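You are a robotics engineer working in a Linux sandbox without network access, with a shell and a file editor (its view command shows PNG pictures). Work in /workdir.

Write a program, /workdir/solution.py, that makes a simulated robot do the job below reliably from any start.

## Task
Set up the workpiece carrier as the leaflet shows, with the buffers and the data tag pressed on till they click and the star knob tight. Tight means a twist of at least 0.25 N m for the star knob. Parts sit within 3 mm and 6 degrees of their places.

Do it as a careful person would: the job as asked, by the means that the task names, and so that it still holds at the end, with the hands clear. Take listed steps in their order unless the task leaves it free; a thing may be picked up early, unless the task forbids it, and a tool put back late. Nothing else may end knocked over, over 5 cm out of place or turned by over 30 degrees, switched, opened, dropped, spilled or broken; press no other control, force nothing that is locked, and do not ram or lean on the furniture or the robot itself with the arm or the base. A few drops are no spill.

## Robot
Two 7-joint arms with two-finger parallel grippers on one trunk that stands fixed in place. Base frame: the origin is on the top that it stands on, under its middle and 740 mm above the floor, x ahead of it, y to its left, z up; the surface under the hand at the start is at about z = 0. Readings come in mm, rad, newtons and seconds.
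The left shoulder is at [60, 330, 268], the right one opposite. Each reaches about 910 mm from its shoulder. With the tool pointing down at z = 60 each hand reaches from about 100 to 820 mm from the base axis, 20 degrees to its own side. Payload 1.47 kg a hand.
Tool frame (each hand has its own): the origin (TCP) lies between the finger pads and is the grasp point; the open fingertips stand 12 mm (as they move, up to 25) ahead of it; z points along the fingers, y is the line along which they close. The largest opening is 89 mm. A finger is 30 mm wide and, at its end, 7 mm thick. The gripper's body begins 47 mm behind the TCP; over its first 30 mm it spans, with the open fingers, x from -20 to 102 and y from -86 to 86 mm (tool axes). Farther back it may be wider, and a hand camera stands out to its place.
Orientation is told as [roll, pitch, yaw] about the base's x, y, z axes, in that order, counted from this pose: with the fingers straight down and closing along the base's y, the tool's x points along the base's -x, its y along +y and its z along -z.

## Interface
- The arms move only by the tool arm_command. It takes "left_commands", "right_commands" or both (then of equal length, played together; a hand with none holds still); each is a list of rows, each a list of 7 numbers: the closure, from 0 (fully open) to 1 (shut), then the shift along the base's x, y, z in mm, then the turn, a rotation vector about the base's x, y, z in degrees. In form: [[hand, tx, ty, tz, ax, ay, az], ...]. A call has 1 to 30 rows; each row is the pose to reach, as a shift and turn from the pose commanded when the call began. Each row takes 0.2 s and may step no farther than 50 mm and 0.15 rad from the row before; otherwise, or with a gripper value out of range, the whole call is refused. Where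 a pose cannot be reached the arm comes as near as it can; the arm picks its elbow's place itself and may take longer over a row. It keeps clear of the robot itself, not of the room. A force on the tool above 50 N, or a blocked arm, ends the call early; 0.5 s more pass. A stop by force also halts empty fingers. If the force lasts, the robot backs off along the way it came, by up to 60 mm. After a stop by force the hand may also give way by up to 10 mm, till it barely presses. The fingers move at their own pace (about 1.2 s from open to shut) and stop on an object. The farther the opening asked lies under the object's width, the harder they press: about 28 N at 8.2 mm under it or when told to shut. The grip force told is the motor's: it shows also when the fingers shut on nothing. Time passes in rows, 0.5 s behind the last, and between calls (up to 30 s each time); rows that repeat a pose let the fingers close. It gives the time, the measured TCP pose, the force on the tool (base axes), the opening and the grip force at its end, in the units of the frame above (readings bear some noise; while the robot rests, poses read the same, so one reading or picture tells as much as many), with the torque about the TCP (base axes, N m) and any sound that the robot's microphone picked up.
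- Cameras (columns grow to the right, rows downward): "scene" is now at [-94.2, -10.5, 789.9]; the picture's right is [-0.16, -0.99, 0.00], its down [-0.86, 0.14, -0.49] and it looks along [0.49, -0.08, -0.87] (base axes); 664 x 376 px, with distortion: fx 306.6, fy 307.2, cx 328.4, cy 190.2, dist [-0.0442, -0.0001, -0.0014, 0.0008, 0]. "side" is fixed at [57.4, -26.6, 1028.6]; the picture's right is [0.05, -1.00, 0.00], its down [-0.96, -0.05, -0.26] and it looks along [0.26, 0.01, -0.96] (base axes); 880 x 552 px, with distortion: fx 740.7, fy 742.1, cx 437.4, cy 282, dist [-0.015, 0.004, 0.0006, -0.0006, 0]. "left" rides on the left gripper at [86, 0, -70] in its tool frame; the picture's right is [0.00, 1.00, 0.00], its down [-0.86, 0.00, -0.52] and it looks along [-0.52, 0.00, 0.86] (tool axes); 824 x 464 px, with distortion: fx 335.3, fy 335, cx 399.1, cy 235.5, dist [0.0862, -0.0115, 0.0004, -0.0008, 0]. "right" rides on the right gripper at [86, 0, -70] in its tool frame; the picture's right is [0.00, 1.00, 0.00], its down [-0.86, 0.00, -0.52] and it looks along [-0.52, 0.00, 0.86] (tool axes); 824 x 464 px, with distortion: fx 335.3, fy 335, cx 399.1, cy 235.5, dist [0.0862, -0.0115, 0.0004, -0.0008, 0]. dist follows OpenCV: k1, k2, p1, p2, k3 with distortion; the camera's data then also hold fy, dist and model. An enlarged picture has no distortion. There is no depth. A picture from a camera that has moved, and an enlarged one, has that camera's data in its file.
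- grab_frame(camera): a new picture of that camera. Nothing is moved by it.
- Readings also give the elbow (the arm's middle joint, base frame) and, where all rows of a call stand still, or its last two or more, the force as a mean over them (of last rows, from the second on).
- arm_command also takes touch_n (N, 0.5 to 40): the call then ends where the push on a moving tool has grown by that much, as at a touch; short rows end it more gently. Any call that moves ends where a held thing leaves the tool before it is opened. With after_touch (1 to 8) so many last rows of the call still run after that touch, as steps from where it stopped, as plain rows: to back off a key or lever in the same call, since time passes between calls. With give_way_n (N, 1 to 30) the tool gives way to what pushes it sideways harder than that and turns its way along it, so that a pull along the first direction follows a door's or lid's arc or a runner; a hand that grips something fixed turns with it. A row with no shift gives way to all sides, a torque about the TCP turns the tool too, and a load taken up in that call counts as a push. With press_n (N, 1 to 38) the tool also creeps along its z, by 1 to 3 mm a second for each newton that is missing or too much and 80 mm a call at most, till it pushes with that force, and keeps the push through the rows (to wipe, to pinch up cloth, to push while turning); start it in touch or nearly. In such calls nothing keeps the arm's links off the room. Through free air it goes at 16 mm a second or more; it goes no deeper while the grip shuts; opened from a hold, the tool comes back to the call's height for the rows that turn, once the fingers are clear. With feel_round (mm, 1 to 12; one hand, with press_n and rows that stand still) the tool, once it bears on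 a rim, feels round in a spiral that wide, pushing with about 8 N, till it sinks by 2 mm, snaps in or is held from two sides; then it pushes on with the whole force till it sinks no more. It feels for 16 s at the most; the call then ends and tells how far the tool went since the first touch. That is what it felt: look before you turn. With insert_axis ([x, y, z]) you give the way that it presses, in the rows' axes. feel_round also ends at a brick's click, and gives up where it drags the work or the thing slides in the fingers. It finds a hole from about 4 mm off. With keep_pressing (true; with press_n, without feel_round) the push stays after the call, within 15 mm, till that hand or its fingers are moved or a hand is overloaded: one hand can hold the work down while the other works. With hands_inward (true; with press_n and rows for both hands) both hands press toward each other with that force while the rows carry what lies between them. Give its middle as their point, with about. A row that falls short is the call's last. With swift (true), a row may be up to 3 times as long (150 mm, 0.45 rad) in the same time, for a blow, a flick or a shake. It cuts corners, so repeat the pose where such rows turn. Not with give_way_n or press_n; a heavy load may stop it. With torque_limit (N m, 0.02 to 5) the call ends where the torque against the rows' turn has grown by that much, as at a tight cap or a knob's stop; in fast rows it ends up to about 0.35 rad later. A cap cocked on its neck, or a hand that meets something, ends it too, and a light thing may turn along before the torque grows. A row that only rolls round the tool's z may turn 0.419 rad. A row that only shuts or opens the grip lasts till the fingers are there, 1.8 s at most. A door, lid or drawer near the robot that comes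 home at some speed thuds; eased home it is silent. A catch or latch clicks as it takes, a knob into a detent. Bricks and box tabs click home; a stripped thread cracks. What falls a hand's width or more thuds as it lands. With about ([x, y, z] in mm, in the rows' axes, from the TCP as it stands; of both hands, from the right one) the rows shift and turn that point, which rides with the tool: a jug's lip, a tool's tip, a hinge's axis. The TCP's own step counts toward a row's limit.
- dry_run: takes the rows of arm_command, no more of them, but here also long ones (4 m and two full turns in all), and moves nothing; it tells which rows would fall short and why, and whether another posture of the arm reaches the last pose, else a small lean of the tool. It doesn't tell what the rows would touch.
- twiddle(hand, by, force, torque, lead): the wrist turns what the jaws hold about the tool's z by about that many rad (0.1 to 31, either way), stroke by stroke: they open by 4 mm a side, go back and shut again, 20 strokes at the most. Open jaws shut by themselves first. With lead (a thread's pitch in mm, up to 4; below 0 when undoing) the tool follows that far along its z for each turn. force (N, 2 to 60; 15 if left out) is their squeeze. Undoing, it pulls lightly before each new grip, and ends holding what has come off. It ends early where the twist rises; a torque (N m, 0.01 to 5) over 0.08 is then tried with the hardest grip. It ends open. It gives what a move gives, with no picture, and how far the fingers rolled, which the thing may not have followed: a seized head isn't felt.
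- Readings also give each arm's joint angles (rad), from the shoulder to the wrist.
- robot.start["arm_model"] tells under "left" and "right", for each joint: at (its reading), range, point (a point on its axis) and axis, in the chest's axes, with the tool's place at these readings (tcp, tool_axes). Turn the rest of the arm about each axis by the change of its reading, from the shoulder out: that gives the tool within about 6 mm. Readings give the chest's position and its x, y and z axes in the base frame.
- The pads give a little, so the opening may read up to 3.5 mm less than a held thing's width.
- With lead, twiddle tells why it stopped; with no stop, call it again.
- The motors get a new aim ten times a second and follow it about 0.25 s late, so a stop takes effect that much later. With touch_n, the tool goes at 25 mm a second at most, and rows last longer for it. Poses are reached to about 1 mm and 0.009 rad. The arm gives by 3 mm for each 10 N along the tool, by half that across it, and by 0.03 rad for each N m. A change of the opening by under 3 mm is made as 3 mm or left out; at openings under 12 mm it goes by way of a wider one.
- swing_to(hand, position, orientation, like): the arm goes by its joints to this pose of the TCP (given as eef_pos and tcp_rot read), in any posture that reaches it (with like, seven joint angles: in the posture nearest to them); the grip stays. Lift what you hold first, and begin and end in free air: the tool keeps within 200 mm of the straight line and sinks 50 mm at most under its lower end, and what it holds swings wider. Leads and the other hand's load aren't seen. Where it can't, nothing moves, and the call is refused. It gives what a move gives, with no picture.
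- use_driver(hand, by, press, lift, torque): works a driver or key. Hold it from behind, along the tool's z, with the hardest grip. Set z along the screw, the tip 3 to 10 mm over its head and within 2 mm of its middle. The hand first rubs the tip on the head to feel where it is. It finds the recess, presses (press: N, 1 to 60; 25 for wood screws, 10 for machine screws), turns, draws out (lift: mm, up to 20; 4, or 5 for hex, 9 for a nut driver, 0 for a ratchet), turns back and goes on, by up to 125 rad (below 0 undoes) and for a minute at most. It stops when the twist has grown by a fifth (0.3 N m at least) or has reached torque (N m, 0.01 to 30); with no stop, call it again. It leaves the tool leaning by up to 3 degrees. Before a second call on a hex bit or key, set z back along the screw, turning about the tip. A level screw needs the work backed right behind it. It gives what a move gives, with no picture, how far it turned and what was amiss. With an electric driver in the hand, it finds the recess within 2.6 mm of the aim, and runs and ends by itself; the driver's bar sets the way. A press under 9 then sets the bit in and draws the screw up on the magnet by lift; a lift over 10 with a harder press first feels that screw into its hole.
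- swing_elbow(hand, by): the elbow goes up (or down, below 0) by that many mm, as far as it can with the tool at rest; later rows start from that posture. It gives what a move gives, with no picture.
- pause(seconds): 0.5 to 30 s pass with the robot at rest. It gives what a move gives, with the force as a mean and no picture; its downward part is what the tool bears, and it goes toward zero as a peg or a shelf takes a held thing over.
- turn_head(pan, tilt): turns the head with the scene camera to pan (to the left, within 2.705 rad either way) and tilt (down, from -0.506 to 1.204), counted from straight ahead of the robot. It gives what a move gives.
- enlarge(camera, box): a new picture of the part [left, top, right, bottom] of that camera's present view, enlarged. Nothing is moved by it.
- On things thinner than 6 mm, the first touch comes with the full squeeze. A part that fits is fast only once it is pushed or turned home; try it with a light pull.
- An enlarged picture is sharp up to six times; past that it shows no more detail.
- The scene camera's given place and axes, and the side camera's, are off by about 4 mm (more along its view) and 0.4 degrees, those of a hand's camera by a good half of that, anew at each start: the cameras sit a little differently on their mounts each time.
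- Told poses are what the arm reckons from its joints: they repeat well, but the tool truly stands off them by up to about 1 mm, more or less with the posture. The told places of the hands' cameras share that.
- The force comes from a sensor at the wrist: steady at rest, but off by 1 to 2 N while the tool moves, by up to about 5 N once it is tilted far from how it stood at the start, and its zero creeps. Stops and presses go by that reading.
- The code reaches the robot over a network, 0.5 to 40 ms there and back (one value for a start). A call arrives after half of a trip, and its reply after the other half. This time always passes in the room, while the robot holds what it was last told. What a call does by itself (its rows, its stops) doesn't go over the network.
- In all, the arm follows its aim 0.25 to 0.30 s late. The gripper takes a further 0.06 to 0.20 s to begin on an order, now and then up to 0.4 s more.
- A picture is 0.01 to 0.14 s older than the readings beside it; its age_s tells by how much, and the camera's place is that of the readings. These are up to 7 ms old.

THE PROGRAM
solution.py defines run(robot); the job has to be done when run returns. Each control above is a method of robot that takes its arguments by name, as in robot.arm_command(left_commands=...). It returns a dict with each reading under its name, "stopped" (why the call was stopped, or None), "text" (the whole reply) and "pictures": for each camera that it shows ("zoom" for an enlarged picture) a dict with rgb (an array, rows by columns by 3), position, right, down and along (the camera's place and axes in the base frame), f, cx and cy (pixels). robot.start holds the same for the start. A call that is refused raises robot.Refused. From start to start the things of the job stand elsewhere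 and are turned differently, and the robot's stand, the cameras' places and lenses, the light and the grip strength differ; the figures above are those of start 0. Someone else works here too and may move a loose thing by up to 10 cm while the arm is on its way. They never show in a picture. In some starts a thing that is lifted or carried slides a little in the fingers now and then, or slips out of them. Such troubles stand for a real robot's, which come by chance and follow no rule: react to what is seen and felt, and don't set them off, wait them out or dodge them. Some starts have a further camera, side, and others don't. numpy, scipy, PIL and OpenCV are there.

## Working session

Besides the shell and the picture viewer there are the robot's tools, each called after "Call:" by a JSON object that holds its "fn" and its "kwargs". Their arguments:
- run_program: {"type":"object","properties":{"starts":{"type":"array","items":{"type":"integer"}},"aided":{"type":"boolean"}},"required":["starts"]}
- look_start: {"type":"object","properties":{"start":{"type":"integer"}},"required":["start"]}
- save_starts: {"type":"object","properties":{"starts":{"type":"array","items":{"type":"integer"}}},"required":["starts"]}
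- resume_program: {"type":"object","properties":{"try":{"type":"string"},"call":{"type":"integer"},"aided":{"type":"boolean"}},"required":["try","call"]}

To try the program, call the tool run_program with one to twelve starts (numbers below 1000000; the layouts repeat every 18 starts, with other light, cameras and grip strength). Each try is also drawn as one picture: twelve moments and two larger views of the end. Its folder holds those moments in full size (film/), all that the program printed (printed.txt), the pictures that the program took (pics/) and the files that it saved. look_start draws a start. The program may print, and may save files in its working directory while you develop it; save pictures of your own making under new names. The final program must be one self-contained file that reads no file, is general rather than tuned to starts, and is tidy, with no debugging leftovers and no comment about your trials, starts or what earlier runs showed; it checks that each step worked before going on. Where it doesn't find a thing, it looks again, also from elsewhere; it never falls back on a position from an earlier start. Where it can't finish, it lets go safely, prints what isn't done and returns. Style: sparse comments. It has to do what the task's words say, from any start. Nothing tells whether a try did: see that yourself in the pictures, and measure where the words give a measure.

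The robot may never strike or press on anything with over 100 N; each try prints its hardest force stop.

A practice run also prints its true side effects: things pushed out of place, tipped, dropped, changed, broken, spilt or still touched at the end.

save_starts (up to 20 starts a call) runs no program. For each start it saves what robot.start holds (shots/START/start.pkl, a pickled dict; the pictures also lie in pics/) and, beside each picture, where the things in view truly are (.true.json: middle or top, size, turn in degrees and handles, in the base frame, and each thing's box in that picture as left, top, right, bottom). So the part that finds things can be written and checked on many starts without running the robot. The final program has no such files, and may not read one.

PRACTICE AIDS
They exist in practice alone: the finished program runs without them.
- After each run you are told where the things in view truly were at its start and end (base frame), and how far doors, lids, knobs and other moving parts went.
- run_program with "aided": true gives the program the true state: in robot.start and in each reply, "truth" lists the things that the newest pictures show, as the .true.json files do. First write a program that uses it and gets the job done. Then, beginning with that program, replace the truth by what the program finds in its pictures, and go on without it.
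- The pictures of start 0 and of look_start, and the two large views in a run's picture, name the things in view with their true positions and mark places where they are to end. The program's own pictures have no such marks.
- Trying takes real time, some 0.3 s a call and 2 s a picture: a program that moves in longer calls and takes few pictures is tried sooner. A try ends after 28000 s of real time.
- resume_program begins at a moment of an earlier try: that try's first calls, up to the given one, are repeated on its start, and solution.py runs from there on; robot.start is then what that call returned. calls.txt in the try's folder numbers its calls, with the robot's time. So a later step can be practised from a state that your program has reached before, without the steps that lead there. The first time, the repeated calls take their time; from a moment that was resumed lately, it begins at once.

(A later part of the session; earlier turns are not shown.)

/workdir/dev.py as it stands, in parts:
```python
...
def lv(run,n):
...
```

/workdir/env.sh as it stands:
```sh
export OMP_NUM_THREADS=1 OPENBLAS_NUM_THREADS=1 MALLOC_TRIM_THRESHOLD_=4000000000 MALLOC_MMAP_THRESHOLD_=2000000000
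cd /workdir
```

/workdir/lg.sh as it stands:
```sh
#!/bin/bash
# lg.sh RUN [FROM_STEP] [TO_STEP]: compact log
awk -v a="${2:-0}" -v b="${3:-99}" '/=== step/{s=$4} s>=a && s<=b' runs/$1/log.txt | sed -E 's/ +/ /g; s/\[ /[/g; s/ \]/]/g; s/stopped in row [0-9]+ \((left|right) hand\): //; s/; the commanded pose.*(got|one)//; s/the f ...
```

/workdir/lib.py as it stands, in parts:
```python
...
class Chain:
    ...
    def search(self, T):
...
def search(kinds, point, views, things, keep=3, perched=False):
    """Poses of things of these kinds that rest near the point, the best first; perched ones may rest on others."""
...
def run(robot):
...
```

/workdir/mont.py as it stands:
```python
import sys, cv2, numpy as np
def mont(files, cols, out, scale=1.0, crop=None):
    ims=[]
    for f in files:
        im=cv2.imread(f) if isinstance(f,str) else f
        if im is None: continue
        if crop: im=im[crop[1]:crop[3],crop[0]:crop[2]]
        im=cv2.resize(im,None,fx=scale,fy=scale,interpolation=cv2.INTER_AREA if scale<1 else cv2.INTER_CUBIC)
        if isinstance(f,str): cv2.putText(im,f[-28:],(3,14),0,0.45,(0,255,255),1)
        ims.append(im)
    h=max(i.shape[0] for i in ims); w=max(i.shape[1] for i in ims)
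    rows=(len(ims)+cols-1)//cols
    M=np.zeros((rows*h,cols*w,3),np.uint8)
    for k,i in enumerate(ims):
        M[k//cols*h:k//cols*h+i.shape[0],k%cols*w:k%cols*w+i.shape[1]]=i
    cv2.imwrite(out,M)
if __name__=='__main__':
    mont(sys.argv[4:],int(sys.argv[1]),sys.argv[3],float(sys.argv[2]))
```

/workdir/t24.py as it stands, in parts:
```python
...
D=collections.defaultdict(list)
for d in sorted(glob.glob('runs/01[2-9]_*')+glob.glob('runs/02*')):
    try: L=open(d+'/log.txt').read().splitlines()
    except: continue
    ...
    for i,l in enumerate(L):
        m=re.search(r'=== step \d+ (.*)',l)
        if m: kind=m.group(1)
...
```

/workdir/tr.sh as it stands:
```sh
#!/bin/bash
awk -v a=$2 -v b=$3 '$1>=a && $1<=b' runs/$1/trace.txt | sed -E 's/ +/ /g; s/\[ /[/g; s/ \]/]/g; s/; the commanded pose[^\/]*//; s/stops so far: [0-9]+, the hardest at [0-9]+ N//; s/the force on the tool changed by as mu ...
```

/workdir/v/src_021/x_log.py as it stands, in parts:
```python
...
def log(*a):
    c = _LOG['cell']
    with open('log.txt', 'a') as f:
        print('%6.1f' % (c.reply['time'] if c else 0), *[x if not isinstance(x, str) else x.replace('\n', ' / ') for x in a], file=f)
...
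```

Call:
{"fn": "run_program", "kwargs": {"starts": [90,93,94,96,98,99,101,102,103,104,105,106]}}

```text
start 90: the program ran to its end; ended at 877 s after 450 calls; force stops 0; side effects: none; picture: runs/023_start90/film.png
truly, at the start (base frame, mm): carrier plate middle [361.0, -41.0, 39.0], turned -159.0 degrees; brass bush middle [365.0, -225.0, 22.0], turned -90.0 degrees; thin locating pin middle [247.0, -249.0, 27.0], turned -136.0 degrees; brass bush middle [365.0, -345.0, 22.0], turned -90.0 degrees; thick locating pin middle [266.0, -128.0, 11.0], turned 1.0 degrees; nest plate middle [435.0, -285.0, 38.0], turned -90.0 degrees; thick washer middle [310.0, 220.0, 16.0], turned -90.0 degrees; corner buffer middle [369.0, 301.0, 22.0], turned -126.0 degrees; corner buffer middle [445.0, 110.0, 17.0], turned 106.0 degrees; corner buffer middle [295.0, 313.0, 22.0], turned 112.0 degrees; corner buffer middle [259.0, 112.0, 17.0], turned -34.0 degrees; star knob middle [461.0, 177.0, 26.0], turned -86.0 degrees; data tag middle [368.0, 130.0, 19.0], turned -127.0 degrees; leaflet middle [617.0, -94.0, 133.0], turned -89.0 degrees; pin board middle [370.0, -285.0, 15.0], turned -90.0 degrees; buffer board middle [370.0, 220.0, 9.0], turned -90.0 degrees
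truly, at the end (base frame, mm): carrier plate middle [362.0, -42.0, 39.0], turned -159.0 degrees; brass bush middle [328.0, -55.0, 17.0], turned -69.0 degrees; thin locating pin middle [396.0, -29.0, 37.0], turned 124.0 degrees; brass bush middle [396.0, -29.0, 18.0], turned -47.0 degrees; thick locating pin middle [329.0, -55.0, 37.0], turned -110.0 degrees; nest plate middle [362.0, -42.0, 49.0], turned -159.0 degrees; thick washer middle [362.0, -43.0, 61.0], turned -174.0 degrees; corner buffer middle [464.0, -72.0, 30.0], turned -136.0 degrees; corner buffer middle [418.0, 47.0, 30.0], turned 101.0 degrees; corner buffer middle [307.0, -132.0, 30.0], turned 35.0 degrees; corner buffer middle [261.0, -13.0, 30.0], turned -28.0 degrees; star knob middle [362.0, -42.0, 79.0], turned -179.0 degrees; data tag middle [342.0, 11.0, 27.0], turned -122.0 degrees; orange wiper middle [352.0, 507.0, 19.0], its own corners [[253.0, 486.0, 26.0], [265.0, 563.0, 1.0], [451.0, 606.0, 1.0], [323.0, 462.0, 10.0]], 28% lying open; pin board middle [370.0, -285.0, 15.0], turned -90.0 degrees; blue t-shirt middle [572.0, 526.0, 46.0], its own corners (two of the hem, then the upper outer ends) [[473.0, 569.0, 2.0], [505.0, 550.0, 1.0], [475.0, 486.0, 31.0], [475.0, 501.0, 4.0]], the middle of its top edge [630.0, 504.0, 79.0], 13% lying open
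the thick pin did not come along; looking again

start 93: the program ran to its end; ended at 990 s after 488 calls; force stops 0; side effects: none; picture: runs/023_start93/film.png
truly, at the start (base frame, mm): carrier plate middle [259.0, 15.0, 39.0], turned -97.0 degrees; brass bush middle [107.0, -197.0, 12.0], turned -19.0 degrees; thin locating pin middle [265.0, -123.0, 27.0], turned 160.0 degrees; brass bush middle [269.0, -318.0, 22.0], turned -95.0 degrees; thick locating pin middle [153.0, -286.0, 11.0], turned -16.0 degrees; nest plate middle [343.0, -264.0, 38.0], turned -95.0 degrees; thick washer middle [233.0, 297.0, 16.0], turned -7.0 degrees; corner buffer middle [373.0, 349.0, 22.0], turned 16.0 degrees; corner buffer middle [393.0, 227.0, 22.0], turned 157.0 degrees; corner buffer middle [306.0, 308.0, 22.0], turned 84.0 degrees; corner buffer middle [296.0, 218.0, 22.0], turned 84.0 degrees; star knob middle [250.0, 361.0, 26.0], turned -16.0 degrees; data tag middle [307.0, 168.0, 19.0], turned -170.0 degrees; leaflet middle [535.0, 20.0, 133.0], turned -90.0 degrees; buffer board middle [301.0, 263.0, 9.0], turned -96.0 degrees; blue t-shirt middle [471.0, 576.0, 46.0], its own corners (two of the hem, then the upper outer ends) [[373.0, 619.0, 2.0], [405.0, 601.0, 1.0], [374.0, 536.0, 31.0], [375.0, 551.0, 4.0]], the middle of its top edge [530.0, 555.0, 79.0], 13% lying open
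truly, at the end (base frame, mm): carrier plate middle [259.0, 15.0, 39.0], turned -97.0 degrees; brass bush middle [255.0, -21.0, 17.0], turned 83.0 degrees; thin locating pin middle [264.0, 51.0, 37.0], turned -174.0 degrees; brass bush middle [264.0, 51.0, 18.0], turned -20.0 degrees; thick locating pin middle [255.0, -21.0, 37.0], turned 15.0 degrees; nest plate middle [260.0, 15.0, 49.0], turned -97.0 degrees; thick washer middle [259.0, 14.0, 61.0], turned 87.0 degrees; corner buffer middle [186.0, -61.0, 30.0], turned -67.0 degrees; corner buffer middle [333.0, 91.0, 30.0], turned 92.0 degrees; corner buffer middle [205.0, 106.0, 30.0], turned 49.0 degrees; corner buffer middle [313.0, -76.0, 30.0], turned 56.0 degrees; star knob middle [259.0, 15.0, 79.0], turned 5.0 degrees; data tag middle [203.0, 21.0, 27.0], turned 169.0 degrees; orange wiper middle [252.0, 557.0, 19.0], its own corners [[153.0, 536.0, 26.0], [165.0, 613.0, 1.0], [351.0, 656.0, 1.0], [223.0, 513.0, 10.0]], 28% lying open; blue t-shirt middle [471.0, 576.0, 46.0], its own corners (two of the hem, then the upper outer ends) [[373.0, 619.0, 2.0], [405.0, 601.0, 1.0], [374.0, 536.0, 31.0], [375.0, 551.0, 4.0]], the middle of its top edge [530.0, 555.0, 79.0], 13% lying open; pin board middle [309.0, -263.0, 15.0], turned -95.0 degrees
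right hand stopped in row 10 (right hand): the held thing left the tool; the commanded pose is now the measured one; looking again

start 94: the program ran to its end; ended at 1011 s after 531 calls; force stops 0; side effects: none; picture: runs/023_start94/film.png
truly, at the start (base frame, mm): carrier plate middle [276.0, 15.0, 39.0], turned -94.0 degrees; brass bush middle [253.0, -99.0, 18.0], turned 170.0 degrees; thin locating pin middle [483.0, -280.0, 11.0], turned -64.0 degrees; brass bush middle [238.0, -388.0, 12.0], turned 50.0 degrees; thick locating pin middle [143.0, -228.0, 11.0], turned 87.0 degrees; nest plate middle [385.0, -235.0, 38.0], turned -90.0 degrees; thick washer middle [355.0, 171.0, 14.0], turned 116.0 degrees; corner buffer middle [373.0, 363.0, 22.0], turned 95.0 degrees; corner buffer middle [445.0, 209.0, 16.0], turned 107.0 degrees; corner buffer middle [310.0, 281.0, 22.0], turned -99.0 degrees; corner buffer middle [409.0, 302.0, 22.0], turned -76.0 degrees; star knob middle [239.0, 206.0, 26.0], turned 104.0 degrees; data tag middle [260.0, 330.0, 19.0], turned 90.0 degrees; leaflet middle [571.0, -58.0, 133.0], turned -91.0 degrees; buffer board middle [320.0, 270.0, 9.0], turned -90.0 degrees; pin board middle [320.0, -235.0, 15.0], turned -90.0 degrees
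truly, at the end (base frame, mm): carrier plate middle [277.0, 14.0, 39.0], turned -94.0 degrees; brass bush middle [279.0, 50.0, 18.0], turned -180.0 degrees; thin locating pin middle [279.0, 50.0, 37.0], turned -115.0 degrees; brass bush middle [274.0, -22.0, 18.0], turned -163.0 degrees; thick locating pin middle [275.0, -22.0, 37.0], turned 80.0 degrees; nest plate middle [277.0, 14.0, 49.0], turned -94.0 degrees; thick washer middle [277.0, 15.0, 61.0], turned -56.0 degrees; corner buffer middle [335.0, -74.0, 30.0], turned 42.0 degrees; corner buffer middle [207.0, -65.0, 30.0], turned 142.0 degrees; corner buffer middle [218.0, 103.0, 30.0], turned -80.0 degrees; corner buffer middle [346.0, 94.0, 30.0], turned -65.0 degrees; star knob middle [277.0, 14.0, 79.0], turned 57.0 degrees; data tag middle [220.0, 18.0, 27.0], turned 129.0 degrees; orange wiper middle [302.0, 557.0, 19.0], its own corners [[203.0, 536.0, 26.0], [215.0, 613.0, 1.0], [401.0, 656.0, 1.0], [273.0, 513.0, 10.0]], 28% lying open; blue t-shirt middle [521.0, 576.0, 46.0], its own corners (two of the hem, then the upper outer ends) [[423.0, 619.0, 2.0], [455.0, 601.0, 1.0], [424.0, 536.0, 31.0], [425.0, 551.0, 4.0]], the middle of its top edge [580.0, 555.0, 79.0], 13% lying open; buffer board middle [320.0, 270.0, 9.0], turned -90.0 degrees

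start 96: the program ran to its end; ended at 806 s after 432 calls; force stops 1, the hardest at 50 N; side effects: none; picture: runs/023_start96/film.png
truly, at the start (base frame, mm): carrier plate middle [334.0, -46.0, 39.0], turned 15.0 degrees; brass bush middle [482.0, -317.0, 12.0], turned 86.0 degrees; thin locating pin middle [161.0, -179.0, 11.0], turned 80.0 degrees; brass bush middle [311.0, -352.0, 22.0], turned -92.0 degrees; thick locating pin middle [255.0, -320.0, 32.0], turned -92.0 degrees; nest plate middle [383.0, -294.0, 38.0], turned -92.0 degrees; thick washer middle [251.0, 220.0, 16.0], turned -94.0 degrees; corner buffer middle [401.0, 203.0, 22.0], turned 30.0 degrees; corner buffer middle [388.0, 121.0, 22.0], turned 49.0 degrees; corner buffer middle [355.0, 304.0, 22.0], turned 120.0 degrees; corner buffer middle [312.0, 204.0, 22.0], turned 90.0 degrees; star knob middle [247.0, 160.0, 26.0], turned 86.0 degrees; data tag middle [256.0, 279.0, 19.0], turned 86.0 degrees; leaflet middle [570.0, -52.0, 133.0], turned -92.0 degrees; buffer board middle [311.0, 215.0, 9.0], turned -94.0 degrees; orange wiper middle [302.0, 507.0, 19.0], its own corners [[203.0, 486.0, 26.0], [215.0, 563.0, 1.0], [401.0, 606.0, 1.0], [273.0, 462.0, 10.0]], 28% lying open
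truly, at the end (base frame, mm): carrier plate middle [335.0, -46.0, 39.0], turned 15.0 degrees; brass bush middle [370.0, -37.0, 17.0], turned -156.0 degrees; thin locating pin middle [301.0, -56.0, 37.0], turned 65.0 degrees; brass bush middle [301.0, -56.0, 18.0], turned -60.0 degrees; thick locating pin middle [370.0, -37.0, 37.0], turned -164.0 degrees; nest plate middle [336.0, -46.0, 49.0], turned 15.0 degrees; thick washer middle [336.0, -46.0, 61.0], turned -150.0 degrees; corner buffer middle [271.0, -130.0, 30.0], turned -30.0 degrees; corner buffer middle [400.0, 37.0, 30.0], turned 40.0 degrees; corner buffer middle [433.0, -86.0, 30.0], turned 86.0 degrees; corner buffer middle [238.0, -6.0, 30.0], turned 61.0 degrees; star knob middle [335.0, -46.0, 79.0], turned 7.0 degrees; data tag middle [350.0, -101.0, 27.0], turned 12.0 degrees; orange wiper middle [302.0, 507.0, 19.0], its own corners [[203.0, 486.0, 26.0], [215.0, 563.0, 1.0], [401.0, 606.0, 1.0], [273.0, 462.0, 10.0]], 28% lying open; pin board middle [318.0, -292.0, 15.0], turned -92.0 degrees; blue t-shirt middle [522.0, 526.0, 46.0], its own corners (two of the hem, then the upper outer ends) [[423.0, 569.0, 2.0], [455.0, 550.0, 1.0], [425.0, 486.0, 31.0], [425.0, 501.0, 4.0]], the middle of its top edge [580.0, 504.0, 79.0], 13% lying open

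start 98: the program ran to its end; ended at 1018 s after 547 calls; force stops 0; side effects: none; picture: runs/023_start98/film.png
truly, at the start (base frame, mm): carrier plate middle [353.0, 17.0, 39.0], turned 127.0 degrees; brass bush middle [260.0, -293.0, 12.0], turned -173.0 degrees; thin locating pin middle [325.0, -205.0, 32.0], turned -91.0 degrees; brass bush middle [284.0, -399.0, 12.0], turned 111.0 degrees; thick locating pin middle [207.0, -191.0, 11.0], turned -91.0 degrees; nest plate middle [451.0, -237.0, 38.0], turned -91.0 degrees; thick washer middle [448.0, 369.0, 14.0], turned -112.0 degrees; corner buffer middle [398.0, 286.0, 22.0], turned 170.0 degrees; corner buffer middle [447.0, 183.0, 22.0], turned 12.0 degrees; corner buffer middle [494.0, 259.0, 17.0], turned 100.0 degrees; corner buffer middle [372.0, 198.0, 22.0], turned -94.0 degrees; star knob middle [189.0, 178.0, 14.0], turned 79.0 degrees; data tag middle [341.0, 355.0, 19.0], turned 2.0 degrees; buffer board middle [370.0, 270.0, 9.0], turned -90.0 degrees; leaflet middle [624.0, -19.0, 133.0], turned -89.0 degrees; pin board middle [386.0, -236.0, 15.0], turned -91.0 degrees
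truly, at the end (base frame, mm): carrier plate middle [353.0, 16.0, 39.0], turned 128.0 degrees; brass bush middle [375.0, -13.0, 18.0], turned 137.0 degrees; thin locating pin middle [375.0, -13.0, 37.0], turned -74.0 degrees; brass bush middle [331.0, 45.0, 17.0], turned 146.0 degrees; thick locating pin middle [331.0, 44.0, 37.0], turned 87.0 degrees; nest plate middle [353.0, 16.0, 49.0], turned 127.0 degrees; thick washer middle [353.0, 16.0, 61.0], turned -104.0 degrees; corner buffer middle [455.0, -12.0, 30.0], turned 158.0 degrees; corner buffer middle [353.0, -90.0, 30.0], turned -13.0 degrees; corner buffer middle [352.0, 121.0, 30.0], turned 131.0 degrees; corner buffer middle [251.0, 43.0, 30.0], turned -120.0 degrees; star knob middle [353.0, 16.0, 79.0], turned 163.0 degrees; data tag middle [398.0, 50.0, 27.0], turned -49.0 degrees; orange wiper middle [352.0, 557.0, 19.0], its own corners [[253.0, 536.0, 26.0], [265.0, 613.0, 1.0], [451.0, 656.0, 1.0], [323.0, 513.0, 10.0]], 28% lying open; buffer board middle [370.0, 270.0, 9.0], turned -90.0 degrees; pin board middle [386.0, -236.0, 15.0], turned -91.0 degrees
the washer is not where it was seen; looking again

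start 99: the program ran to its end; ended at 745 s after 406 calls; force stops 0; side effects: none; picture: runs/023_start99/film.png
truly, at the start (base frame, mm): carrier plate middle [262.0, -34.0, 39.0], turned 64.0 degrees; brass bush middle [326.0, -234.0, 22.0], turned -81.0 degrees; thin locating pin middle [165.0, -299.0, 11.0], turned 99.0 degrees; brass bush middle [345.0, -352.0, 22.0], turned -81.0 degrees; thick locating pin middle [366.0, -449.0, 11.0], turned 10.0 degrees; nest plate middle [405.0, -282.0, 38.0], turned -81.0 degrees; thick washer middle [262.0, 254.0, 16.0], turned -91.0 degrees; corner buffer middle [388.0, 296.0, 22.0], turned 89.0 degrees; corner buffer middle [417.0, 225.0, 22.0], turned -67.0 degrees; corner buffer middle [332.0, 161.0, 22.0], turned -81.0 degrees; corner buffer middle [350.0, 233.0, 22.0], turned 29.0 degrees; star knob middle [266.0, 170.0, 26.0], turned 70.0 degrees; data tag middle [263.0, 314.0, 19.0], turned 89.0 degrees; leaflet middle [585.0, -30.0, 133.0], turned -90.0 degrees; buffer board middle [322.0, 253.0, 9.0], turned -91.0 degrees; pin board middle [341.0, -292.0, 15.0], turned -81.0 degrees
truly, at the end (base frame, mm): carrier plate middle [262.0, -34.0, 39.0], turned 64.0 degrees; brass bush middle [247.0, -67.0, 18.0], turned -42.0 degrees; thin locating pin middle [247.0, -67.0, 37.0], turned -159.0 degrees; brass bush middle [277.0, -1.0, 17.0], turned -15.0 degrees; thick locating pin middle [278.0, -1.0, 37.0], turned 86.0 degrees; nest plate middle [262.0, -34.0, 49.0], turned 65.0 degrees; thick washer middle [263.0, -34.0, 61.0], turned -123.0 degrees; corner buffer middle [356.0, 14.0, 30.0], turned 46.0 degrees; corner buffer middle [284.0, -138.0, 30.0], turned -122.0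 degrees; corner buffer middle [241.0, 69.0, 30.0], turned -109.0 degrees; corner buffer middle [168.0, -82.0, 30.0], turned -34.0 degrees; star knob middle [262.0, -34.0, 79.0], turned 11.0 degrees; data tag middle [314.0, -59.0, 27.0], turned 142.0 degrees; orange wiper middle [302.0, 507.0, 19.0], its own corners [[203.0, 486.0, 26.0], [215.0, 563.0, 1.0], [401.0, 606.0, 1.0], [273.0, 463.0, 10.0]], 28% lying open; blue t-shirt middle [521.0, 526.0, 46.0], its own corners (two of the hem, then the upper outer ends) [[423.0, 569.0, 2.0], [455.0, 551.0, 1.0], [424.0, 486.0, 31.0], [425.0, 501.0, 4.0]], the middle of its top edge [580.0, 505.0, 79.0], 13% lying open; pin board middle [341.0, -292.0, 15.0], turned -81.0 degrees

start 101: the program ran to its end; ended at 1080 s after 580 calls; force stops 1, the hardest at 50 N; side effects: none; picture: runs/023_start101/film.png
truly, at the start (base frame, mm): carrier plate middle [223.0, -38.0, 39.0], turned 156.0 degrees; brass bush middle [329.0, -227.0, 22.0], turned -93.0 degrees; thin locating pin middle [197.0, -313.0, 27.0], turned 150.0 degrees; brass bush middle [255.0, -404.0, 12.0], turned 44.0 degrees; thick locating pin middle [173.0, -193.0, 11.0], turned -92.0 degrees; nest plate middle [396.0, -290.0, 38.0], turned -93.0 degrees; thick washer middle [396.0, 319.0, 14.0], turned 151.0 degrees; corner buffer middle [413.0, 240.0, 22.0], turned -178.0 degrees; corner buffer middle [243.0, 131.0, 22.0], turned -34.0 degrees; corner buffer middle [333.0, 322.0, 20.0], turned 42.0 degrees; corner buffer middle [304.0, 205.0, 22.0], turned -104.0 degrees; star knob middle [311.0, 40.0, 14.0], turned -98.0 degrees; data tag middle [259.0, 331.0, 15.0], turned -179.0 degrees; leaflet middle [568.0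, -55.0, 133.0], turned -92.0 degrees; blue t-shirt middle [521.0, 526.0, 46.0], its own corners (two of the hem, then the upper outer ends) [[423.0, 569.0, 2.0], [455.0, 551.0, 1.0], [424.0, 486.0, 31.0], [425.0, 501.0, 4.0]], the middle of its top edge [580.0, 505.0, 79.0], 13% lying open; orange wiper middle [302.0, 507.0, 19.0], its own corners [[203.0, 486.0, 26.0], [215.0, 563.0, 1.0], [401.0, 606.0, 1.0], [273.0, 463.0, 10.0]], 28% lying open
truly, at the end (base frame, mm): carrier plate middle [223.0, -40.0, 39.0], turned 151.0 degrees; brass bush middle [254.0, -57.0, 18.0], turned -60.0 degrees; thin locating pin middle [254.0, -57.0, 37.0], turned -65.0 degrees; brass bush middle [191.0, -23.0, 17.0], turned -41.0 degrees; thick locating pin middle [192.0, -23.0, 37.0], turned -62.0 degrees; nest plate middle [223.0, -40.0, 49.0], turned 151.0 degrees; thick washer middle [223.0, -40.0, 61.0], turned 35.0 degrees; corner buffer middle [327.0, -24.0, 30.0], turned 122.0 degrees; corner buffer middle [266.0, -136.0, 30.0], turned 3.0 degrees; corner buffer middle [180.0, 57.0, 30.0], turned 137.0 degrees; corner buffer middle [118.0, -55.0, 30.0], turned -172.0 degrees; star knob middle [223.0, -40.0, 79.0], turned 29.0 degrees; data tag middle [250.0, 10.0, 27.0], turned -122.0 degrees; orange wiper middle [302.0, 507.0, 19.0], its own corners [[203.0, 486.0, 26.0], [215.0, 563.0, 1.0], [401.0, 606.0, 1.0], [273.0, 463.0, 10.0]], 28% lying open; blue t-shirt middle [521.0, 526.0, 46.0], its own corners (two of the hem, then the upper outer ends) [[423.0, 569.0, 2.0], [455.0, 551.0, 1.0], [424.0, 486.0, 31.0], [425.0, 501.0, 4.0]], the middle of its top edge [580.0, 505.0, 79.0], 13% lying open; pin board middle [331.0, -287.0, 15.0], turned -93.0 degrees
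left hand stopped in row 6 (left hand): the held thing left the tool; the commanded pose is now the measured one; looking again
right hand stopped in row 8 (right hand): the held thing left the tool; the commanded pose is now the measured one; looking again

start 102: the program ran to its end; ended at 919 s after 669 calls; force stops 1, the hardest at 50 N; side effects: none; picture: runs/023_start102/film.png
truly, at the start (base frame, mm): carrier plate middle [289.0, 23.0, 39.0], turned -91.0 degrees; brass bush middle [278.0, -178.0, 22.0], turned -89.0 degrees; thin locating pin middle [222.0, -209.0, 32.0], turned -89.0 degrees; brass bush middle [280.0, -298.0, 22.0], turned -89.0 degrees; thick locating pin middle [197.0, -104.0, 11.0], turned 176.0 degrees; nest plate middle [349.0, -237.0, 38.0], turned -89.0 degrees; thick washer middle [224.0, 155.0, 4.0], turned -87.0 degrees; corner buffer middle [367.0, 357.0, 22.0], turned 125.0 degrees; corner buffer middle [347.0, 176.0, 22.0], turned 125.0 degrees; corner buffer middle [358.0, 290.0, 22.0], turned 63.0 degrees; corner buffer middle [270.0, 225.0, 22.0], turned 90.0 degrees; star knob middle [172.0, 219.0, 26.0], turned 167.0 degrees; data tag middle [266.0, 283.0, 19.0], turned -155.0 degrees; leaflet middle [520.0, 65.0, 133.0], turned -90.0 degrees; pin board middle [284.0, -238.0, 15.0], turned -89.0 degrees; buffer board middle [270.0, 270.0, 9.0], turned -90.0 degrees
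truly, at the end (base frame, mm): carrier plate middle [289.0, 22.0, 39.0], turned -92.0 degrees; brass bush middle [288.0, -14.0, 17.0], turned -63.0 degrees; thin locating pin middle [290.0, 58.0, 37.0], turned -157.0 degrees; brass bush middle [290.0, 58.0, 18.0], turned -47.0 degrees; thick locating pin middle [288.0, -14.0, 37.0], turned -126.0 degrees; nest plate middle [289.0, 22.0, 49.0], turned -92.0 degrees; thick washer middle [290.0, 23.0, 61.0], turned -90.0 degrees; corner buffer middle [228.0, 108.0, 30.0], turned 74.0 degrees; corner buffer middle [351.0, -64.0, 30.0], turned 89.0 degrees; corner buffer middle [223.0, -60.0, 30.0], turned -45.0 degrees; corner buffer middle [356.0, 104.0, 30.0], turned 62.0 degrees; star knob middle [289.0, 22.0, 79.0], turned 112.0 degrees; data tag middle [232.0, 24.0, 27.0], turned -90.0 degrees; orange wiper middle [252.0, 557.0, 19.0], its own corners [[153.0, 536.0, 26.0], [165.0, 613.0, 1.0], [351.0, 656.0, 1.0], [223.0, 513.0, 10.0]], 28% lying open; blue t-shirt middle [471.0, 576.0, 46.0], its own corners (two of the hem, then the upper outer ends) [[373.0, 619.0, 2.0], [405.0, 601.0, 1.0], [374.0, 536.0, 31.0], [375.0, 551.0, 4.0]], the middle of its top edge [530.0, 555.0, 79.0], 13% lying open; buffer board middle [270.0, 270.0, 9.0], turned -90.0 degrees

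start 103: the program ran to its end; ended at 821 s after 437 calls; force stops 1, the hardest at 50 N; side effects: none; picture: runs/023_start103/film.png
truly, at the start (base frame, mm): carrier plate middle [249.0, -33.0, 39.0], turned 83.0 degrees; brass bush middle [340.0, -231.0, 22.0], turned -85.0 degrees; thin locating pin middle [285.0, -169.0, 11.0], turned -158.0 degrees; brass bush middle [350.0, -351.0, 22.0], turned -85.0 degrees; thick locating pin middle [177.0, -342.0, 11.0], turned -94.0 degrees; nest plate middle [415.0, -285.0, 38.0], turned -85.0 degrees; thick washer middle [229.0, 141.0, 16.0], turned 27.0 degrees; corner buffer middle [449.0, 277.0, 19.0], turned 35.0 degrees; corner buffer middle [426.0, 139.0, 22.0], turned -75.0 degrees; corner buffer middle [366.0, 228.0, 22.0], turned 35.0 degrees; corner buffer middle [337.0, 130.0, 22.0], turned -123.0 degrees; star knob middle [271.0, 285.0, 26.0], turned -12.0 degrees; data tag middle [325.0, 298.0, 19.0], turned -82.0 degrees; leaflet middle [585.0, -30.0, 133.0], turned -90.0 degrees; buffer board middle [332.0, 204.0, 9.0], turned -89.0 degrees; pin board middle [350.0, -291.0, 15.0], turned -85.0 degrees
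truly, at the end (base frame, mm): carrier plate middle [249.0, -34.0, 39.0], turned 83.0 degrees; brass bush middle [245.0, -69.0, 18.0], turned -27.0 degrees; thin locating pin middle [245.0, -69.0, 37.0], turned 174.0 degrees; brass bush middle [254.0, 2.0, 17.0], turned 12.0 degrees; thick locating pin middle [253.0, 2.0, 37.0], turned 81.0 degrees; nest plate middle [249.0, -33.0, 49.0], turned 83.0 degrees; thick washer middle [249.0, -33.0, 61.0], turned 7.0 degrees; corner buffer middle [323.0, 42.0, 30.0], turned 52.0 degrees; corner buffer middle [175.0, -109.0, 30.0], turned -128.0 degrees; corner buffer middle [302.0, -125.0, 30.0], turned -18.0 degrees; corner buffer middle [196.0, 58.0, 30.0], turned -140.0 degrees; star knob middle [249.0, -34.0, 79.0], turned -124.0 degrees; data tag middle [306.0, -41.0, 27.0], turned -37.0 degrees; orange wiper middle [302.0, 507.0, 19.0], its own corners [[203.0, 486.0, 26.0], [215.0, 563.0, 1.0], [401.0, 606.0, 1.0], [273.0, 463.0, 10.0]], 28% lying open; blue t-shirt middle [521.0, 526.0, 46.0], its own corners (two of the hem, then the upper outer ends) [[423.0, 569.0, 2.0], [455.0, 551.0, 1.0], [424.0, 486.0, 31.0], [425.0, 501.0, 4.0]], the middle of its top edge [580.0, 505.0, 79.0], 13% lying open; pin board middle [350.0, -291.0, 15.0], turned -85.0 degrees

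start 104: the program ran to its end; ended at 1089 s after 601 calls; force stops 0; side effects: none; picture: runs/023_start104/film.png
truly, at the start (base frame, mm): carrier plate middle [234.0, 65.0, 39.0], turned -88.0 degrees; brass bush middle [98.0, -133.0, 12.0], turned -27.0 degrees; thin locating pin middle [213.0, -70.0, 27.0], turned 124.0 degrees; brass bush middle [441.0, -158.0, 12.0], turned 84.0 degrees; thick locating pin middle [200.0, -366.0, 11.0], turned 172.0 degrees; nest plate middle [330.0, -208.0, 38.0], turned -97.0 degrees; thick washer middle [295.0, 227.0, 10.0], turned -123.0 degrees; corner buffer middle [355.0, 425.0, 22.0], turned -32.0 degrees; corner buffer middle [348.0, 296.0, 22.0], turned 111.0 degrees; corner buffer middle [374.0, 361.0, 17.0], turned 167.0 degrees; corner buffer middle [214.0, 368.0, 22.0], turned 64.0 degrees; star knob middle [186.0, 228.0, 17.0], turned 61.0 degrees; data tag middle [288.0, 343.0, 19.0], turned 174.0 degrees; leaflet middle [517.0, 104.0, 133.0], turned -90.0 degrees; blue t-shirt middle [472.0, 626.0, 46.0], its own corners (two of the hem, then the upper outer ends) [[373.0, 669.0, 2.0], [405.0, 650.0, 1.0], [375.0, 586.0, 31.0], [375.0, 601.0, 4.0]], the middle of its top edge [530.0, 604.0, 79.0], 13% lying open; orange wiper middle [252.0, 607.0, 19.0], its own corners [[153.0, 586.0, 26.0], [165.0, 663.0, 1.0], [351.0, 706.0, 1.0], [223.0, 562.0, 10.0]], 28% lying open
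truly, at the end (base frame, mm): carrier plate middle [234.0, 65.0, 39.0], turned -88.0 degrees; brass bush middle [236.0, 28.0, 17.0], turned 77.0 degrees; thin locating pin middle [233.0, 100.0, 37.0], turned 135.0 degrees; brass bush middle [233.0, 101.0, 18.0], turned -178.0 degrees; thick locating pin middle [236.0, 28.0, 37.0], turned -40.0 degrees; nest plate middle [234.0, 64.0, 49.0], turned -88.0 degrees; thick washer middle [235.0, 65.0, 61.0], turned -103.0 degrees; corner buffer middle [295.0, 151.0, 30.0], turned -90.0 degrees; corner buffer middle [167.0, 146.0, 30.0], turned 94.0 degrees; corner buffer middle [173.0, -22.0, 30.0], turned 36.0 degrees; corner buffer middle [301.0, -17.0, 30.0], turned -130.0 degrees; star knob middle [234.0, 65.0, 79.0], turned 15.0 degrees; data tag middle [177.0, 63.0, 27.0], turned 39.0 degrees; orange wiper middle [252.0, 607.0, 19.0], its own corners [[153.0, 586.0, 26.0], [165.0, 663.0, 1.0], [351.0, 706.0, 1.0], [223.0, 562.0, 10.0]], 28% lying open; buffer board middle [253.0, 337.0, 9.0], turned -90.0 degrees; blue t-shirt middle [472.0, 626.0, 46.0], its own corners (two of the hem, then the upper outer ends) [[373.0, 669.0, 2.0], [405.0, 650.0, 1.0], [375.0, 586.0, 31.0], [375.0, 601.0, 4.0]], the middle of its top edge [530.0, 604.0, 79.0], 13% lying open

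start 105: the program ran to its end; ended at 1295 s after 558 calls; force stops 1, the hardest at 50 N; side effects: none; picture: runs/023_start105/film.png
truly, at the start (base frame, mm): carrier plate middle [296.0, 10.0, 39.0], turned 122.0 degrees; brass bush middle [365.0, -175.0, 22.0], turned -90.0 degrees; thin locating pin middle [194.0, -192.0, 11.0], turned 91.0 degrees; brass bush middle [507.0, -311.0, 14.0], turned 90.0 degrees; thick locating pin middle [247.0, -294.0, 27.0], turned 43.0 degrees; nest plate middle [435.0, -235.0, 38.0], turned -90.0 degrees; thick washer middle [415.0, 171.0, 14.0], turned 161.0 degrees; corner buffer middle [494.0, 224.0, 17.0], turned -99.0 degrees; corner buffer middle [357.0, 338.0, 22.0], turned 3.0 degrees; corner buffer middle [297.0, 312.0, 22.0], turned 177.0 degrees; corner buffer middle [328.0, 234.0, 22.0], turned -115.0 degrees; star knob middle [431.0, 342.0, 26.0], turned -73.0 degrees; data tag middle [275.0, 158.0, 15.0], turned 1.0 degrees; buffer board middle [370.0, 270.0, 9.0], turned -90.0 degrees; pin board middle [370.0, -235.0, 15.0], turned -90.0 degrees; leaflet middle [635.0, 20.0, 133.0], turned -90.0 degrees
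truly, at the end (base frame, mm): carrier plate middle [297.0, 8.0, 39.0], turned 122.0 degrees; brass bush middle [317.0, -23.0, 18.0], turned -46.0 degrees; thin locating pin middle [194.0, -192.0, 11.0], turned 91.0 degrees; brass bush middle [134.0, -341.0, 14.0], turned 154.0 degrees; thick locating pin middle [247.0, -294.0, 27.0], turned 43.0 degrees; nest plate middle [435.0, -235.0, 38.0], turned -90.0 degrees; thick washer middle [415.0, 171.0, 14.0], turned 161.0 degrees; corner buffer middle [307.0, 113.0, 30.0], turned 175.0 degrees; corner buffer middle [288.0, -97.0, 30.0], turned -53.0 degrees; corner buffer middle [396.0, -29.0, 30.0], turned 158.0 degrees; corner buffer middle [199.0, 46.0, 30.0], turned -105.0 degrees; star knob middle [431.0, 342.0, 26.0], turned -73.0 degrees; data tag middle [346.0, 38.0, 27.0], turned -32.0 degrees; orange wiper middle [352.0, 557.0, 19.0], its own corners [[253.0, 536.0, 26.0], [265.0, 613.0, 1.0], [451.0, 656.0, 1.0], [323.0, 512.0, 10.0]], 28% lying open; buffer board middle [370.0, 270.0, 9.0], turned -90.0 degrees; pin board middle [370.0, -235.0, 15.0], turned -90.0 degrees
right hand stopped in row 13 (right hand): the held thing left the tool; the commanded pose is now the measured one; looking again
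the bush is not where it was seen; looking again
the bush cannot be grasped; looking again
the bush cannot be grasped; looking again
the bush cannot be grasped; looking again
the bush cannot be grasped; looking again
the bush cannot be grasped; looking again
the bush cannot be grasped; looking again
the bush cannot be grasped; looking again
the bush cannot be grasped; looking again
not done: bush, thin pin, thick pin, nest, washer, knob

start 106: the program ran to its end; ended at 862 s after 443 calls; force stops 0; side effects: none; picture: runs/023_start106/film.png
truly, at the start (base frame, mm): carrier plate middle [222.0, 14.0, 39.0], turned -101.0 degrees; brass bush middle [434.0, -149.0, 12.0], turned -75.0 degrees; thin locating pin middle [283.0, -399.0, 11.0], turned -6.0 degrees; brass bush middle [394.0, -294.0, 12.0], turned -158.0 degrees; thick locating pin middle [149.0, -205.0, 27.0], turned -159.0 degrees; nest plate middle [335.0, -235.0, 38.0], turned -90.0 degrees; thick washer middle [210.0, 270.0, 16.0], turned -90.0 degrees; corner buffer middle [339.0, 165.0, 18.0], turned -76.0 degrees; corner buffer middle [335.0, 225.0, 22.0], turned 90.0 degrees; corner buffer middle [278.0, 165.0, 18.0], turned 72.0 degrees; corner buffer middle [270.0, 225.0, 22.0], turned 90.0 degrees; star knob middle [200.0, 184.0, 26.0], turned -174.0 degrees; data tag middle [239.0, 335.0, 19.0], turned -97.0 degrees; leaflet middle [518.0, 126.0, 133.0], turned -89.0 degrees; buffer board middle [270.0, 270.0, 9.0], turned -90.0 degrees; pin board middle [270.0, -235.0, 15.0], turned -90.0 degrees
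truly, at the end (base frame, mm): carrier plate middle [222.0, 14.0, 39.0], turned -101.0 degrees; brass bush middle [215.0, -21.0, 17.0], turned -56.0 degrees; thin locating pin middle [229.0, 50.0, 37.0], turned 8.0 degrees; brass bush middle [229.0, 50.0, 18.0], turned -62.0 degrees; thick locating pin middle [215.0, -21.0, 37.0], turned 100.0 degrees; nest plate middle [222.0, 14.0, 49.0], turned -101.0 degrees; thick washer middle [222.0, 14.0, 61.0], turned 154.0 degrees; corner buffer middle [175.0, 109.0, 30.0], turned 157.0 degrees; corner buffer middle [301.0, 84.0, 30.0], turned 67.0 degrees; corner buffer middle [143.0, -56.0, 30.0], turned 22.0 degrees; corner buffer middle [269.0, -81.0, 30.0], turned 57.0 degrees; star knob middle [222.0, 14.0, 79.0], turned -124.0 degrees; data tag middle [166.0, 25.0, 27.0], turned -72.0 degrees; orange wiper middle [252.0, 557.0, 19.0], its own corners [[153.0, 536.0, 26.0], [165.0, 613.0, 1.0], [351.0, 656.0, 1.0], [223.0, 512.0, 10.0]], 28% lying open; blue t-shirt middle [472.0, 576.0, 46.0], its own corners (two of the hem, then the upper outer ends) [[373.0, 619.0, 2.0], [405.0, 600.0, 1.0], [375.0, 536.0, 31.0], [375.0, 551.0, 4.0]], the middle of its top edge [530.0, 554.0, 79.0], 13% lying open; buffer board middle [270.0, 270.0, 9.0], turned -90.0 degrees
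```

```bash
cd /workdir; cp -r src v/src_023; W=250 ./lg.sh 023_start105 6 | grep -v elbow | head -24; ./tr.sh 023_start105 395 425 | cut -c1-200
```

```text
 401.9 === step 6 bush
 406.8 inspect bush [505.7 -311.89 13.87] [52, 53] [('bush', 90, 108), ('bush', 90, 108), ('bush', 73, 38), ('bush', 156, 15)] [506.16 -311.46 14.97]
 406.8 plan right 13.93 b 90 w 27.6 10 [0. -0.05 -1.] [503. -518. 33.] [-0. -0. -1.]
 438.5 pregrasp 54 0.86 242 [-0.07 -0.29 -0.61]
 441.2 down [-0.16 -0.18 0.68] False [506.19 -311.63 14.7] 90
 443.0 shut 27.2 27.6 [0. 0. 0.3]
 448.3 TROUBLE right hand the held thing left the tool
 486.2 things leaflet 539,15,132 t0 s0; nest 434,-235,38 t0 s93; carrier 296,8,10 t0 s86; board B 369,-234,11 t0 s94; board A 369,269,5 t0 s63; knob 430,341,27 t7 s101; bush 499,-524,44 t90 s22; thick pin 246,-294,25 t0 s44; thin pin 191,-188,15 t89 
 521.0 inspect bush [499.43 -524.1 44.2] [59, 60] [('tag', 65, -133), ('tag', 116, -138), ('bush', 64, -139), ('tag', 67, -139)] [482.07 -512.99 15.19]
 521.0 TROUBLE the bush is not where it was seen
 563.5 things leaflet 539,15,132 t0 s0; nest 433,-235,38 t0 s93; carrier 296,8,10 t0 s86; board B 368,-235,12 t0 s93; board A 369,269,5 t0 s63; knob 431,342,24 t4 s97; bush 132,-339,11 t89 s37; thick pin 246,-293,30 t0 s53; thin pin 192,-192,11 t91 s
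 607.4 inspect bush [132.46 -339.9 11.45] [65, 66] [('bush', 91, 100), ('bush', 91, 100), ('tag', 145, 12), ('bush', 158, 10)] [132.5 -340.58 12.96]
 607.4 TROUBLE the bush cannot be grasped
 675.2 things leaflet 539,15,132 t0 s0; nest 433,-235,38 t0 s95; carrier 296,8,10 t0 s85; board B 368,-235,12 t0 s93; board A 369,269,5 t0 s65; knob 429,342,22 t17 s73; bush 131,-342,9 t89 s56; thick pin 246,-294,27 t0 s66; washer 414,170,13 t40 s66;
 703.1 inspect bush [131.92 -342.27 9.61] [71, 72] [('bush', 92, 107), ('bush', 92, 107), ('tag', 55, 23), ('bush', 136, 20)] [133.16 -340.63 12.67]
 703.1 TROUBLE the bush cannot be grasped
 759.0 things leaflet 539,15,132 t0 s0; nest 433,-235,37 t0 s93; carrier 296,8,10 t0 s85; board B 368,-234,12 t0 s94; board A 369,269,5 t0 s62; knob 430,341,27 t4 s94; bush 133,-340,12 t90 s22; thick pin 245,-294,27 t1 s44; thin pin 191,-191,11 t89 s
 790.1 inspect bush [133.27 -340.54 12.69] [77, 78] [('bush', 91, 112), ('bush', 93, 111), ('bush', 3, 25), ('tag', 53, 21)] [133.37 -340.78 13.2]
 790.1 TROUBLE the bush cannot be grasped
 849.0 things leaflet 539,15,132 t0 s0; nest 433,-235,39 t0 s93; carrier 296,8,10 t0 s85; board B 368,-235,12 t0 s93; board A 369,269,5 t0 s63; knob 430,342,24 t6 s94; bush 132,-339,9 t88 s31; thick pin 246,-293,29 t0 s54; thin pin 192,-192,12 t90 s7
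 888.2 inspect bush [132.31 -339.52 9.72] [83, 84] [('bush', 90, 111), ('bush', 90, 110), ('tag', 90, 19), ('bush', 66, 16)] [132.88 -340.49 13.01]
 888.2 TROUBLE the bush cannot be grasped
 949.2 things leaflet 539,15,132 t0 s0; nest 433,-235,38 t0 s95; carrier 296,7,10 t0 s86; board B 368,-235,12 t0 s93; board A 369,269,5 t0 s64; knob 429,341,21 t17 s73; bush 131,-341,9 t89 s51; thick pin 245,-294,25 t1 s65; thin pin 191,-191,13 t89 s
 975.9 inspect bush [131.93 -341.2 9.87] [89, 90] [('bush', 93, 110), ('bush', 93, 110), ('bush', 30, 40), ('bush', 136, 21)] [133.23 -341.07 13.35]
 395.9 r 1 {} [316.3 -23.2 65.2] F [0.1 0.1 -0.1] gap 27.5 q [0.7 0.1 0.2 2.5 -0. 0.6 -0.7] 
 399.2 r 13 {'touch_n': 6} [316.7 -22.8 47.8] F [0.1 0.3 0.6] gap 27.2 q [0.7 0.1 0.2 2.5 -0. 0.5 -0.7]  / stopped in row 13 (right hand): TOUCH
 400.7 r 1 {} [316.7 -22.8 47.7] F [0. -0.1 0.1] gap 33.7 q [0.7 0.1 0.2 2.5 -0. 0.5 -0.7] 
 401.9 r 3 {} [316.6 -23.4 102.5] F [-0.1 0.1 0.1] gap 33.7 q [0.7 -0. 0.2 2.5 0. 0.7 -0.7] 
 404.6 r 8 {} [414.5 -232. 170.9] F [-0.1 0.3 -0.1] gap 33.7 q [0.4 -0.3 -0.1 2.6 0. 0.8 -0.6] 
 406.8 r 7 {} [555.2 -275.4 179.6] F [-0.3 0.3 -0.2] gap 33.7 q [0.3 0.1 -0.1 2. 0. 1. 0.1] 
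```

```bash
cd /workdir && . ./env.sh; cat tr.sh; grep -n "left the tool" runs/023_start105/trace.txt | cut -c1-400; cat > t27.py <<'E'
import glob,re,numpy as np
for d in sorted(glob.glob('runs/01[2-9]_*')+glob.glob('runs/02*')):
    try: L=open(d+'/log.txt').read().splitlines()
    except: continue
    kind=None
    for i,l in enumerate(L):
        m=re.search(r'=== step \d+ (.*)',l)
        if m: kind=m.group(1)
        if ' shut ' in l: ts=float(l.split()[0])
        if ' plan ' in l: plan=re.sub(' +',' ',l)
        if 'TROUBLE' in l and re.search('left the tool|slipped|come along',l):
            t=float(l.split()[0])
            import subprocess
            tr=subprocess.run(['./tr.sh',d[5:],str(t-0.2),str(t+0.2)],capture_output=True,text=True).stdout.splitlines()
            at=re.search(r'\[[^\]]*\]',tr[0].split('}')[1]).group(0) if tr else ''
            th=[x for x in L[i:] if ' things ' in x][:2]
            found=[[p for p in x.split('; ') if p.startswith(kind)][-1:] for x in th]
            print(d[5:],kind,re.search(r'b \S+ w \S+',plan).group(0),'dt %.1f'%(t-ts),at,found)
E
python3 t27.py
```

```text
#!/bin/bash
awk -v a=$2 -v b=$3 '$1>=a && $1<=b' runs/$1/trace.txt | sed -E 's/ +/ /g; s/\[ /[/g; s/ \]/]/g; s/; the commanded pose[^\/]*//; s/stops so far: [0-9]+, the hardest at [0-9]+ N//; s/the force on the tool changed by as much as was asked/TOUCH/; s/arm_com //' | cut -c1-${W:-330}
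156: 448.3 arm_com r 13 {} [ 503.1 -517.8   62.6] F [-0.1 -0.1 -0.1] gap 16.3 q [-0.2  0.3 -0.2  2.2  0.1  0.7 -1.5] stops so far: 1, the hardest at 50 N / stopped in row 13 (right hand): the held thing left the tool; the commanded pose is now the measured one
012_start49 buffer b -10 w 38 dt 4.6 [380.5 143.2 103.7] [['buffer 377,171,22 t1 s112']]
012_start68 bush b 0 w 27.6 dt 3.9 [372.1 -252.5 104.4] [['bush 297,568,13 t82 s4'], ['bush 382,-283,12 t171 s62']]
012_start68 knob b 50 w 38.5 dt 5.6 [303.4 82.6 105.] [['knob 272,88,33 t179 s94'], ['knob 379,-411,14 t55 s134']]
017_start42 bush b 0 w 27.6 dt 3.3 [438.2 -450.5 104.9] [['bush 450,-525,12 t2 s96'], ['bush 455,-472,9 t179 s59']]
017_start42 bush b 0 w 27.6 dt 3.7 [430.8 -431.7 140.9] [['bush 455,-472,9 t179 s59'], []]
017_start42 washer b 0 w 31.4 dt 1.9 [251.1 218.9 69.7] [['washer 249,221,15 t3 s56']]
017_start53 bush b -10 w 27.6 dt 3.3 [323.7 -222.7 105.4] [['bush 310,-296,40 t170 s27'], []]
017_start62 buffer b 0 w 38 dt 3.3 [420.4 164. 103.9] [['buffer 493,257,16 t24 s134'], []]
017_start67 thick pin b -40 w 15.7 dt 6.2 [434.4 -472.3 139.1] [['thick pin 492,-436,10 t91 s109']]
021_start60 bush b 160 w 17.7 dt 8.2 [439.6 -546. 60.8] [['bush 479,-486,13 t87 s36'], []]
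021_start60 thin pin b -90 w 21.8 dt 4.5 [192.9 -209.2 104.6] [['thin pin 132,-269,10 t88 s47']]
021_start80 knob b 150 w 18.4 dt 4.8 [194.7 57. 104.6] [['knob 162,53,14 t178 s116']]
021_start85 thin pin b -30 w 11.8 dt 1.5 [462.7 -549.7 53.3] [['thin pin 470,-527,11 t87 s60'], ['thin pin 236,-72,33 t86 s46']]
023_start101 buffer b 0 w 38 dt 3.6 [359.3 87.4 105.] [['buffer 332,322,17 t38 s124'], []]
023_start101 tag b 0 w 29.8 dt 3.9 [365.7 -346.6 104.2] [['tag 396,-431,6 t6 s136']]
023_start105 bush b 90 w 27.6 dt 5.3 [503.1 -517.8 62.6] [['bush 499,-524,44 t90 s22'], ['bush 132,-339,11 t89 s37']]
023_start90 thick pin b 90 w 11.7 dt 1.0 [251.5 -154. 42.9] [['thick pin 268,-124,12 t90 s108']]
023_start93 bush b 40 w 27.6 dt 4.6 [296.3 -350.7 105.] [['bush 241,-306,34 t1 s62']]
```

```bash
cd /workdir && cat v/x_probe.py | head -60; ls runs | grep -E '^01[3-6]|^01[89]|^020'; head -c 3500 runs/013_start39/log.txt
```

```text
def run(robot):
    cell = Cell.__new__(Cell); cell.robot = robot; cell.reply = robot.pause(seconds=0.5)
    L, R = [Hand.__new__(Hand) for _ in range(2)]
    for h, n in ((L, 'left'), (R, 'right')): h.cell, h.name, h.opening = cell, n, 41.4
    def dry(h, poses): return robot.dry_run(**{h.name + '_commands': h.rows(poses)})['text'].replace('\n', ' / ').replace('left hand would fall short', 'FS')[:200]
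    T = L.T
    for at in ((210, 270), (203, 331), (185, 330)):
        for lean in (0, 10, 15, 20, 25, 30):
            G = pose([*at, 17] - tool(180, -lean)[:, 2] * 22, tool(180, -lean))
            U = pose([330, 330, 200], G[:3, :3])
            ps = L.line(T, U) + L.line(U, backed(G, 55)) + L.line(backed(G, 55), G) + [shifted(G, UP * 30)]
            print(at, lean, len(ps), dry(L, ps))
013_start39
014_start39
015_start39
016_start39
018_start52
019_start52
020_start52head: cannot open 'runs/013_start39/log.txt' for reading: No such file or directory
```

```bash
cd /workdir && . ./env.sh; cat > t26.py <<'E'
from dev import *
for n in (65,66):
    v=lv('023_start105',n); cv2.imwrite('v/p%d.png'%n,v.rgb[...,::-1])
E
python3 t26.py; python3 mont.py 2 0.9 v/m.png v/p65.png v/p66.png
```

```text
(no output)
```

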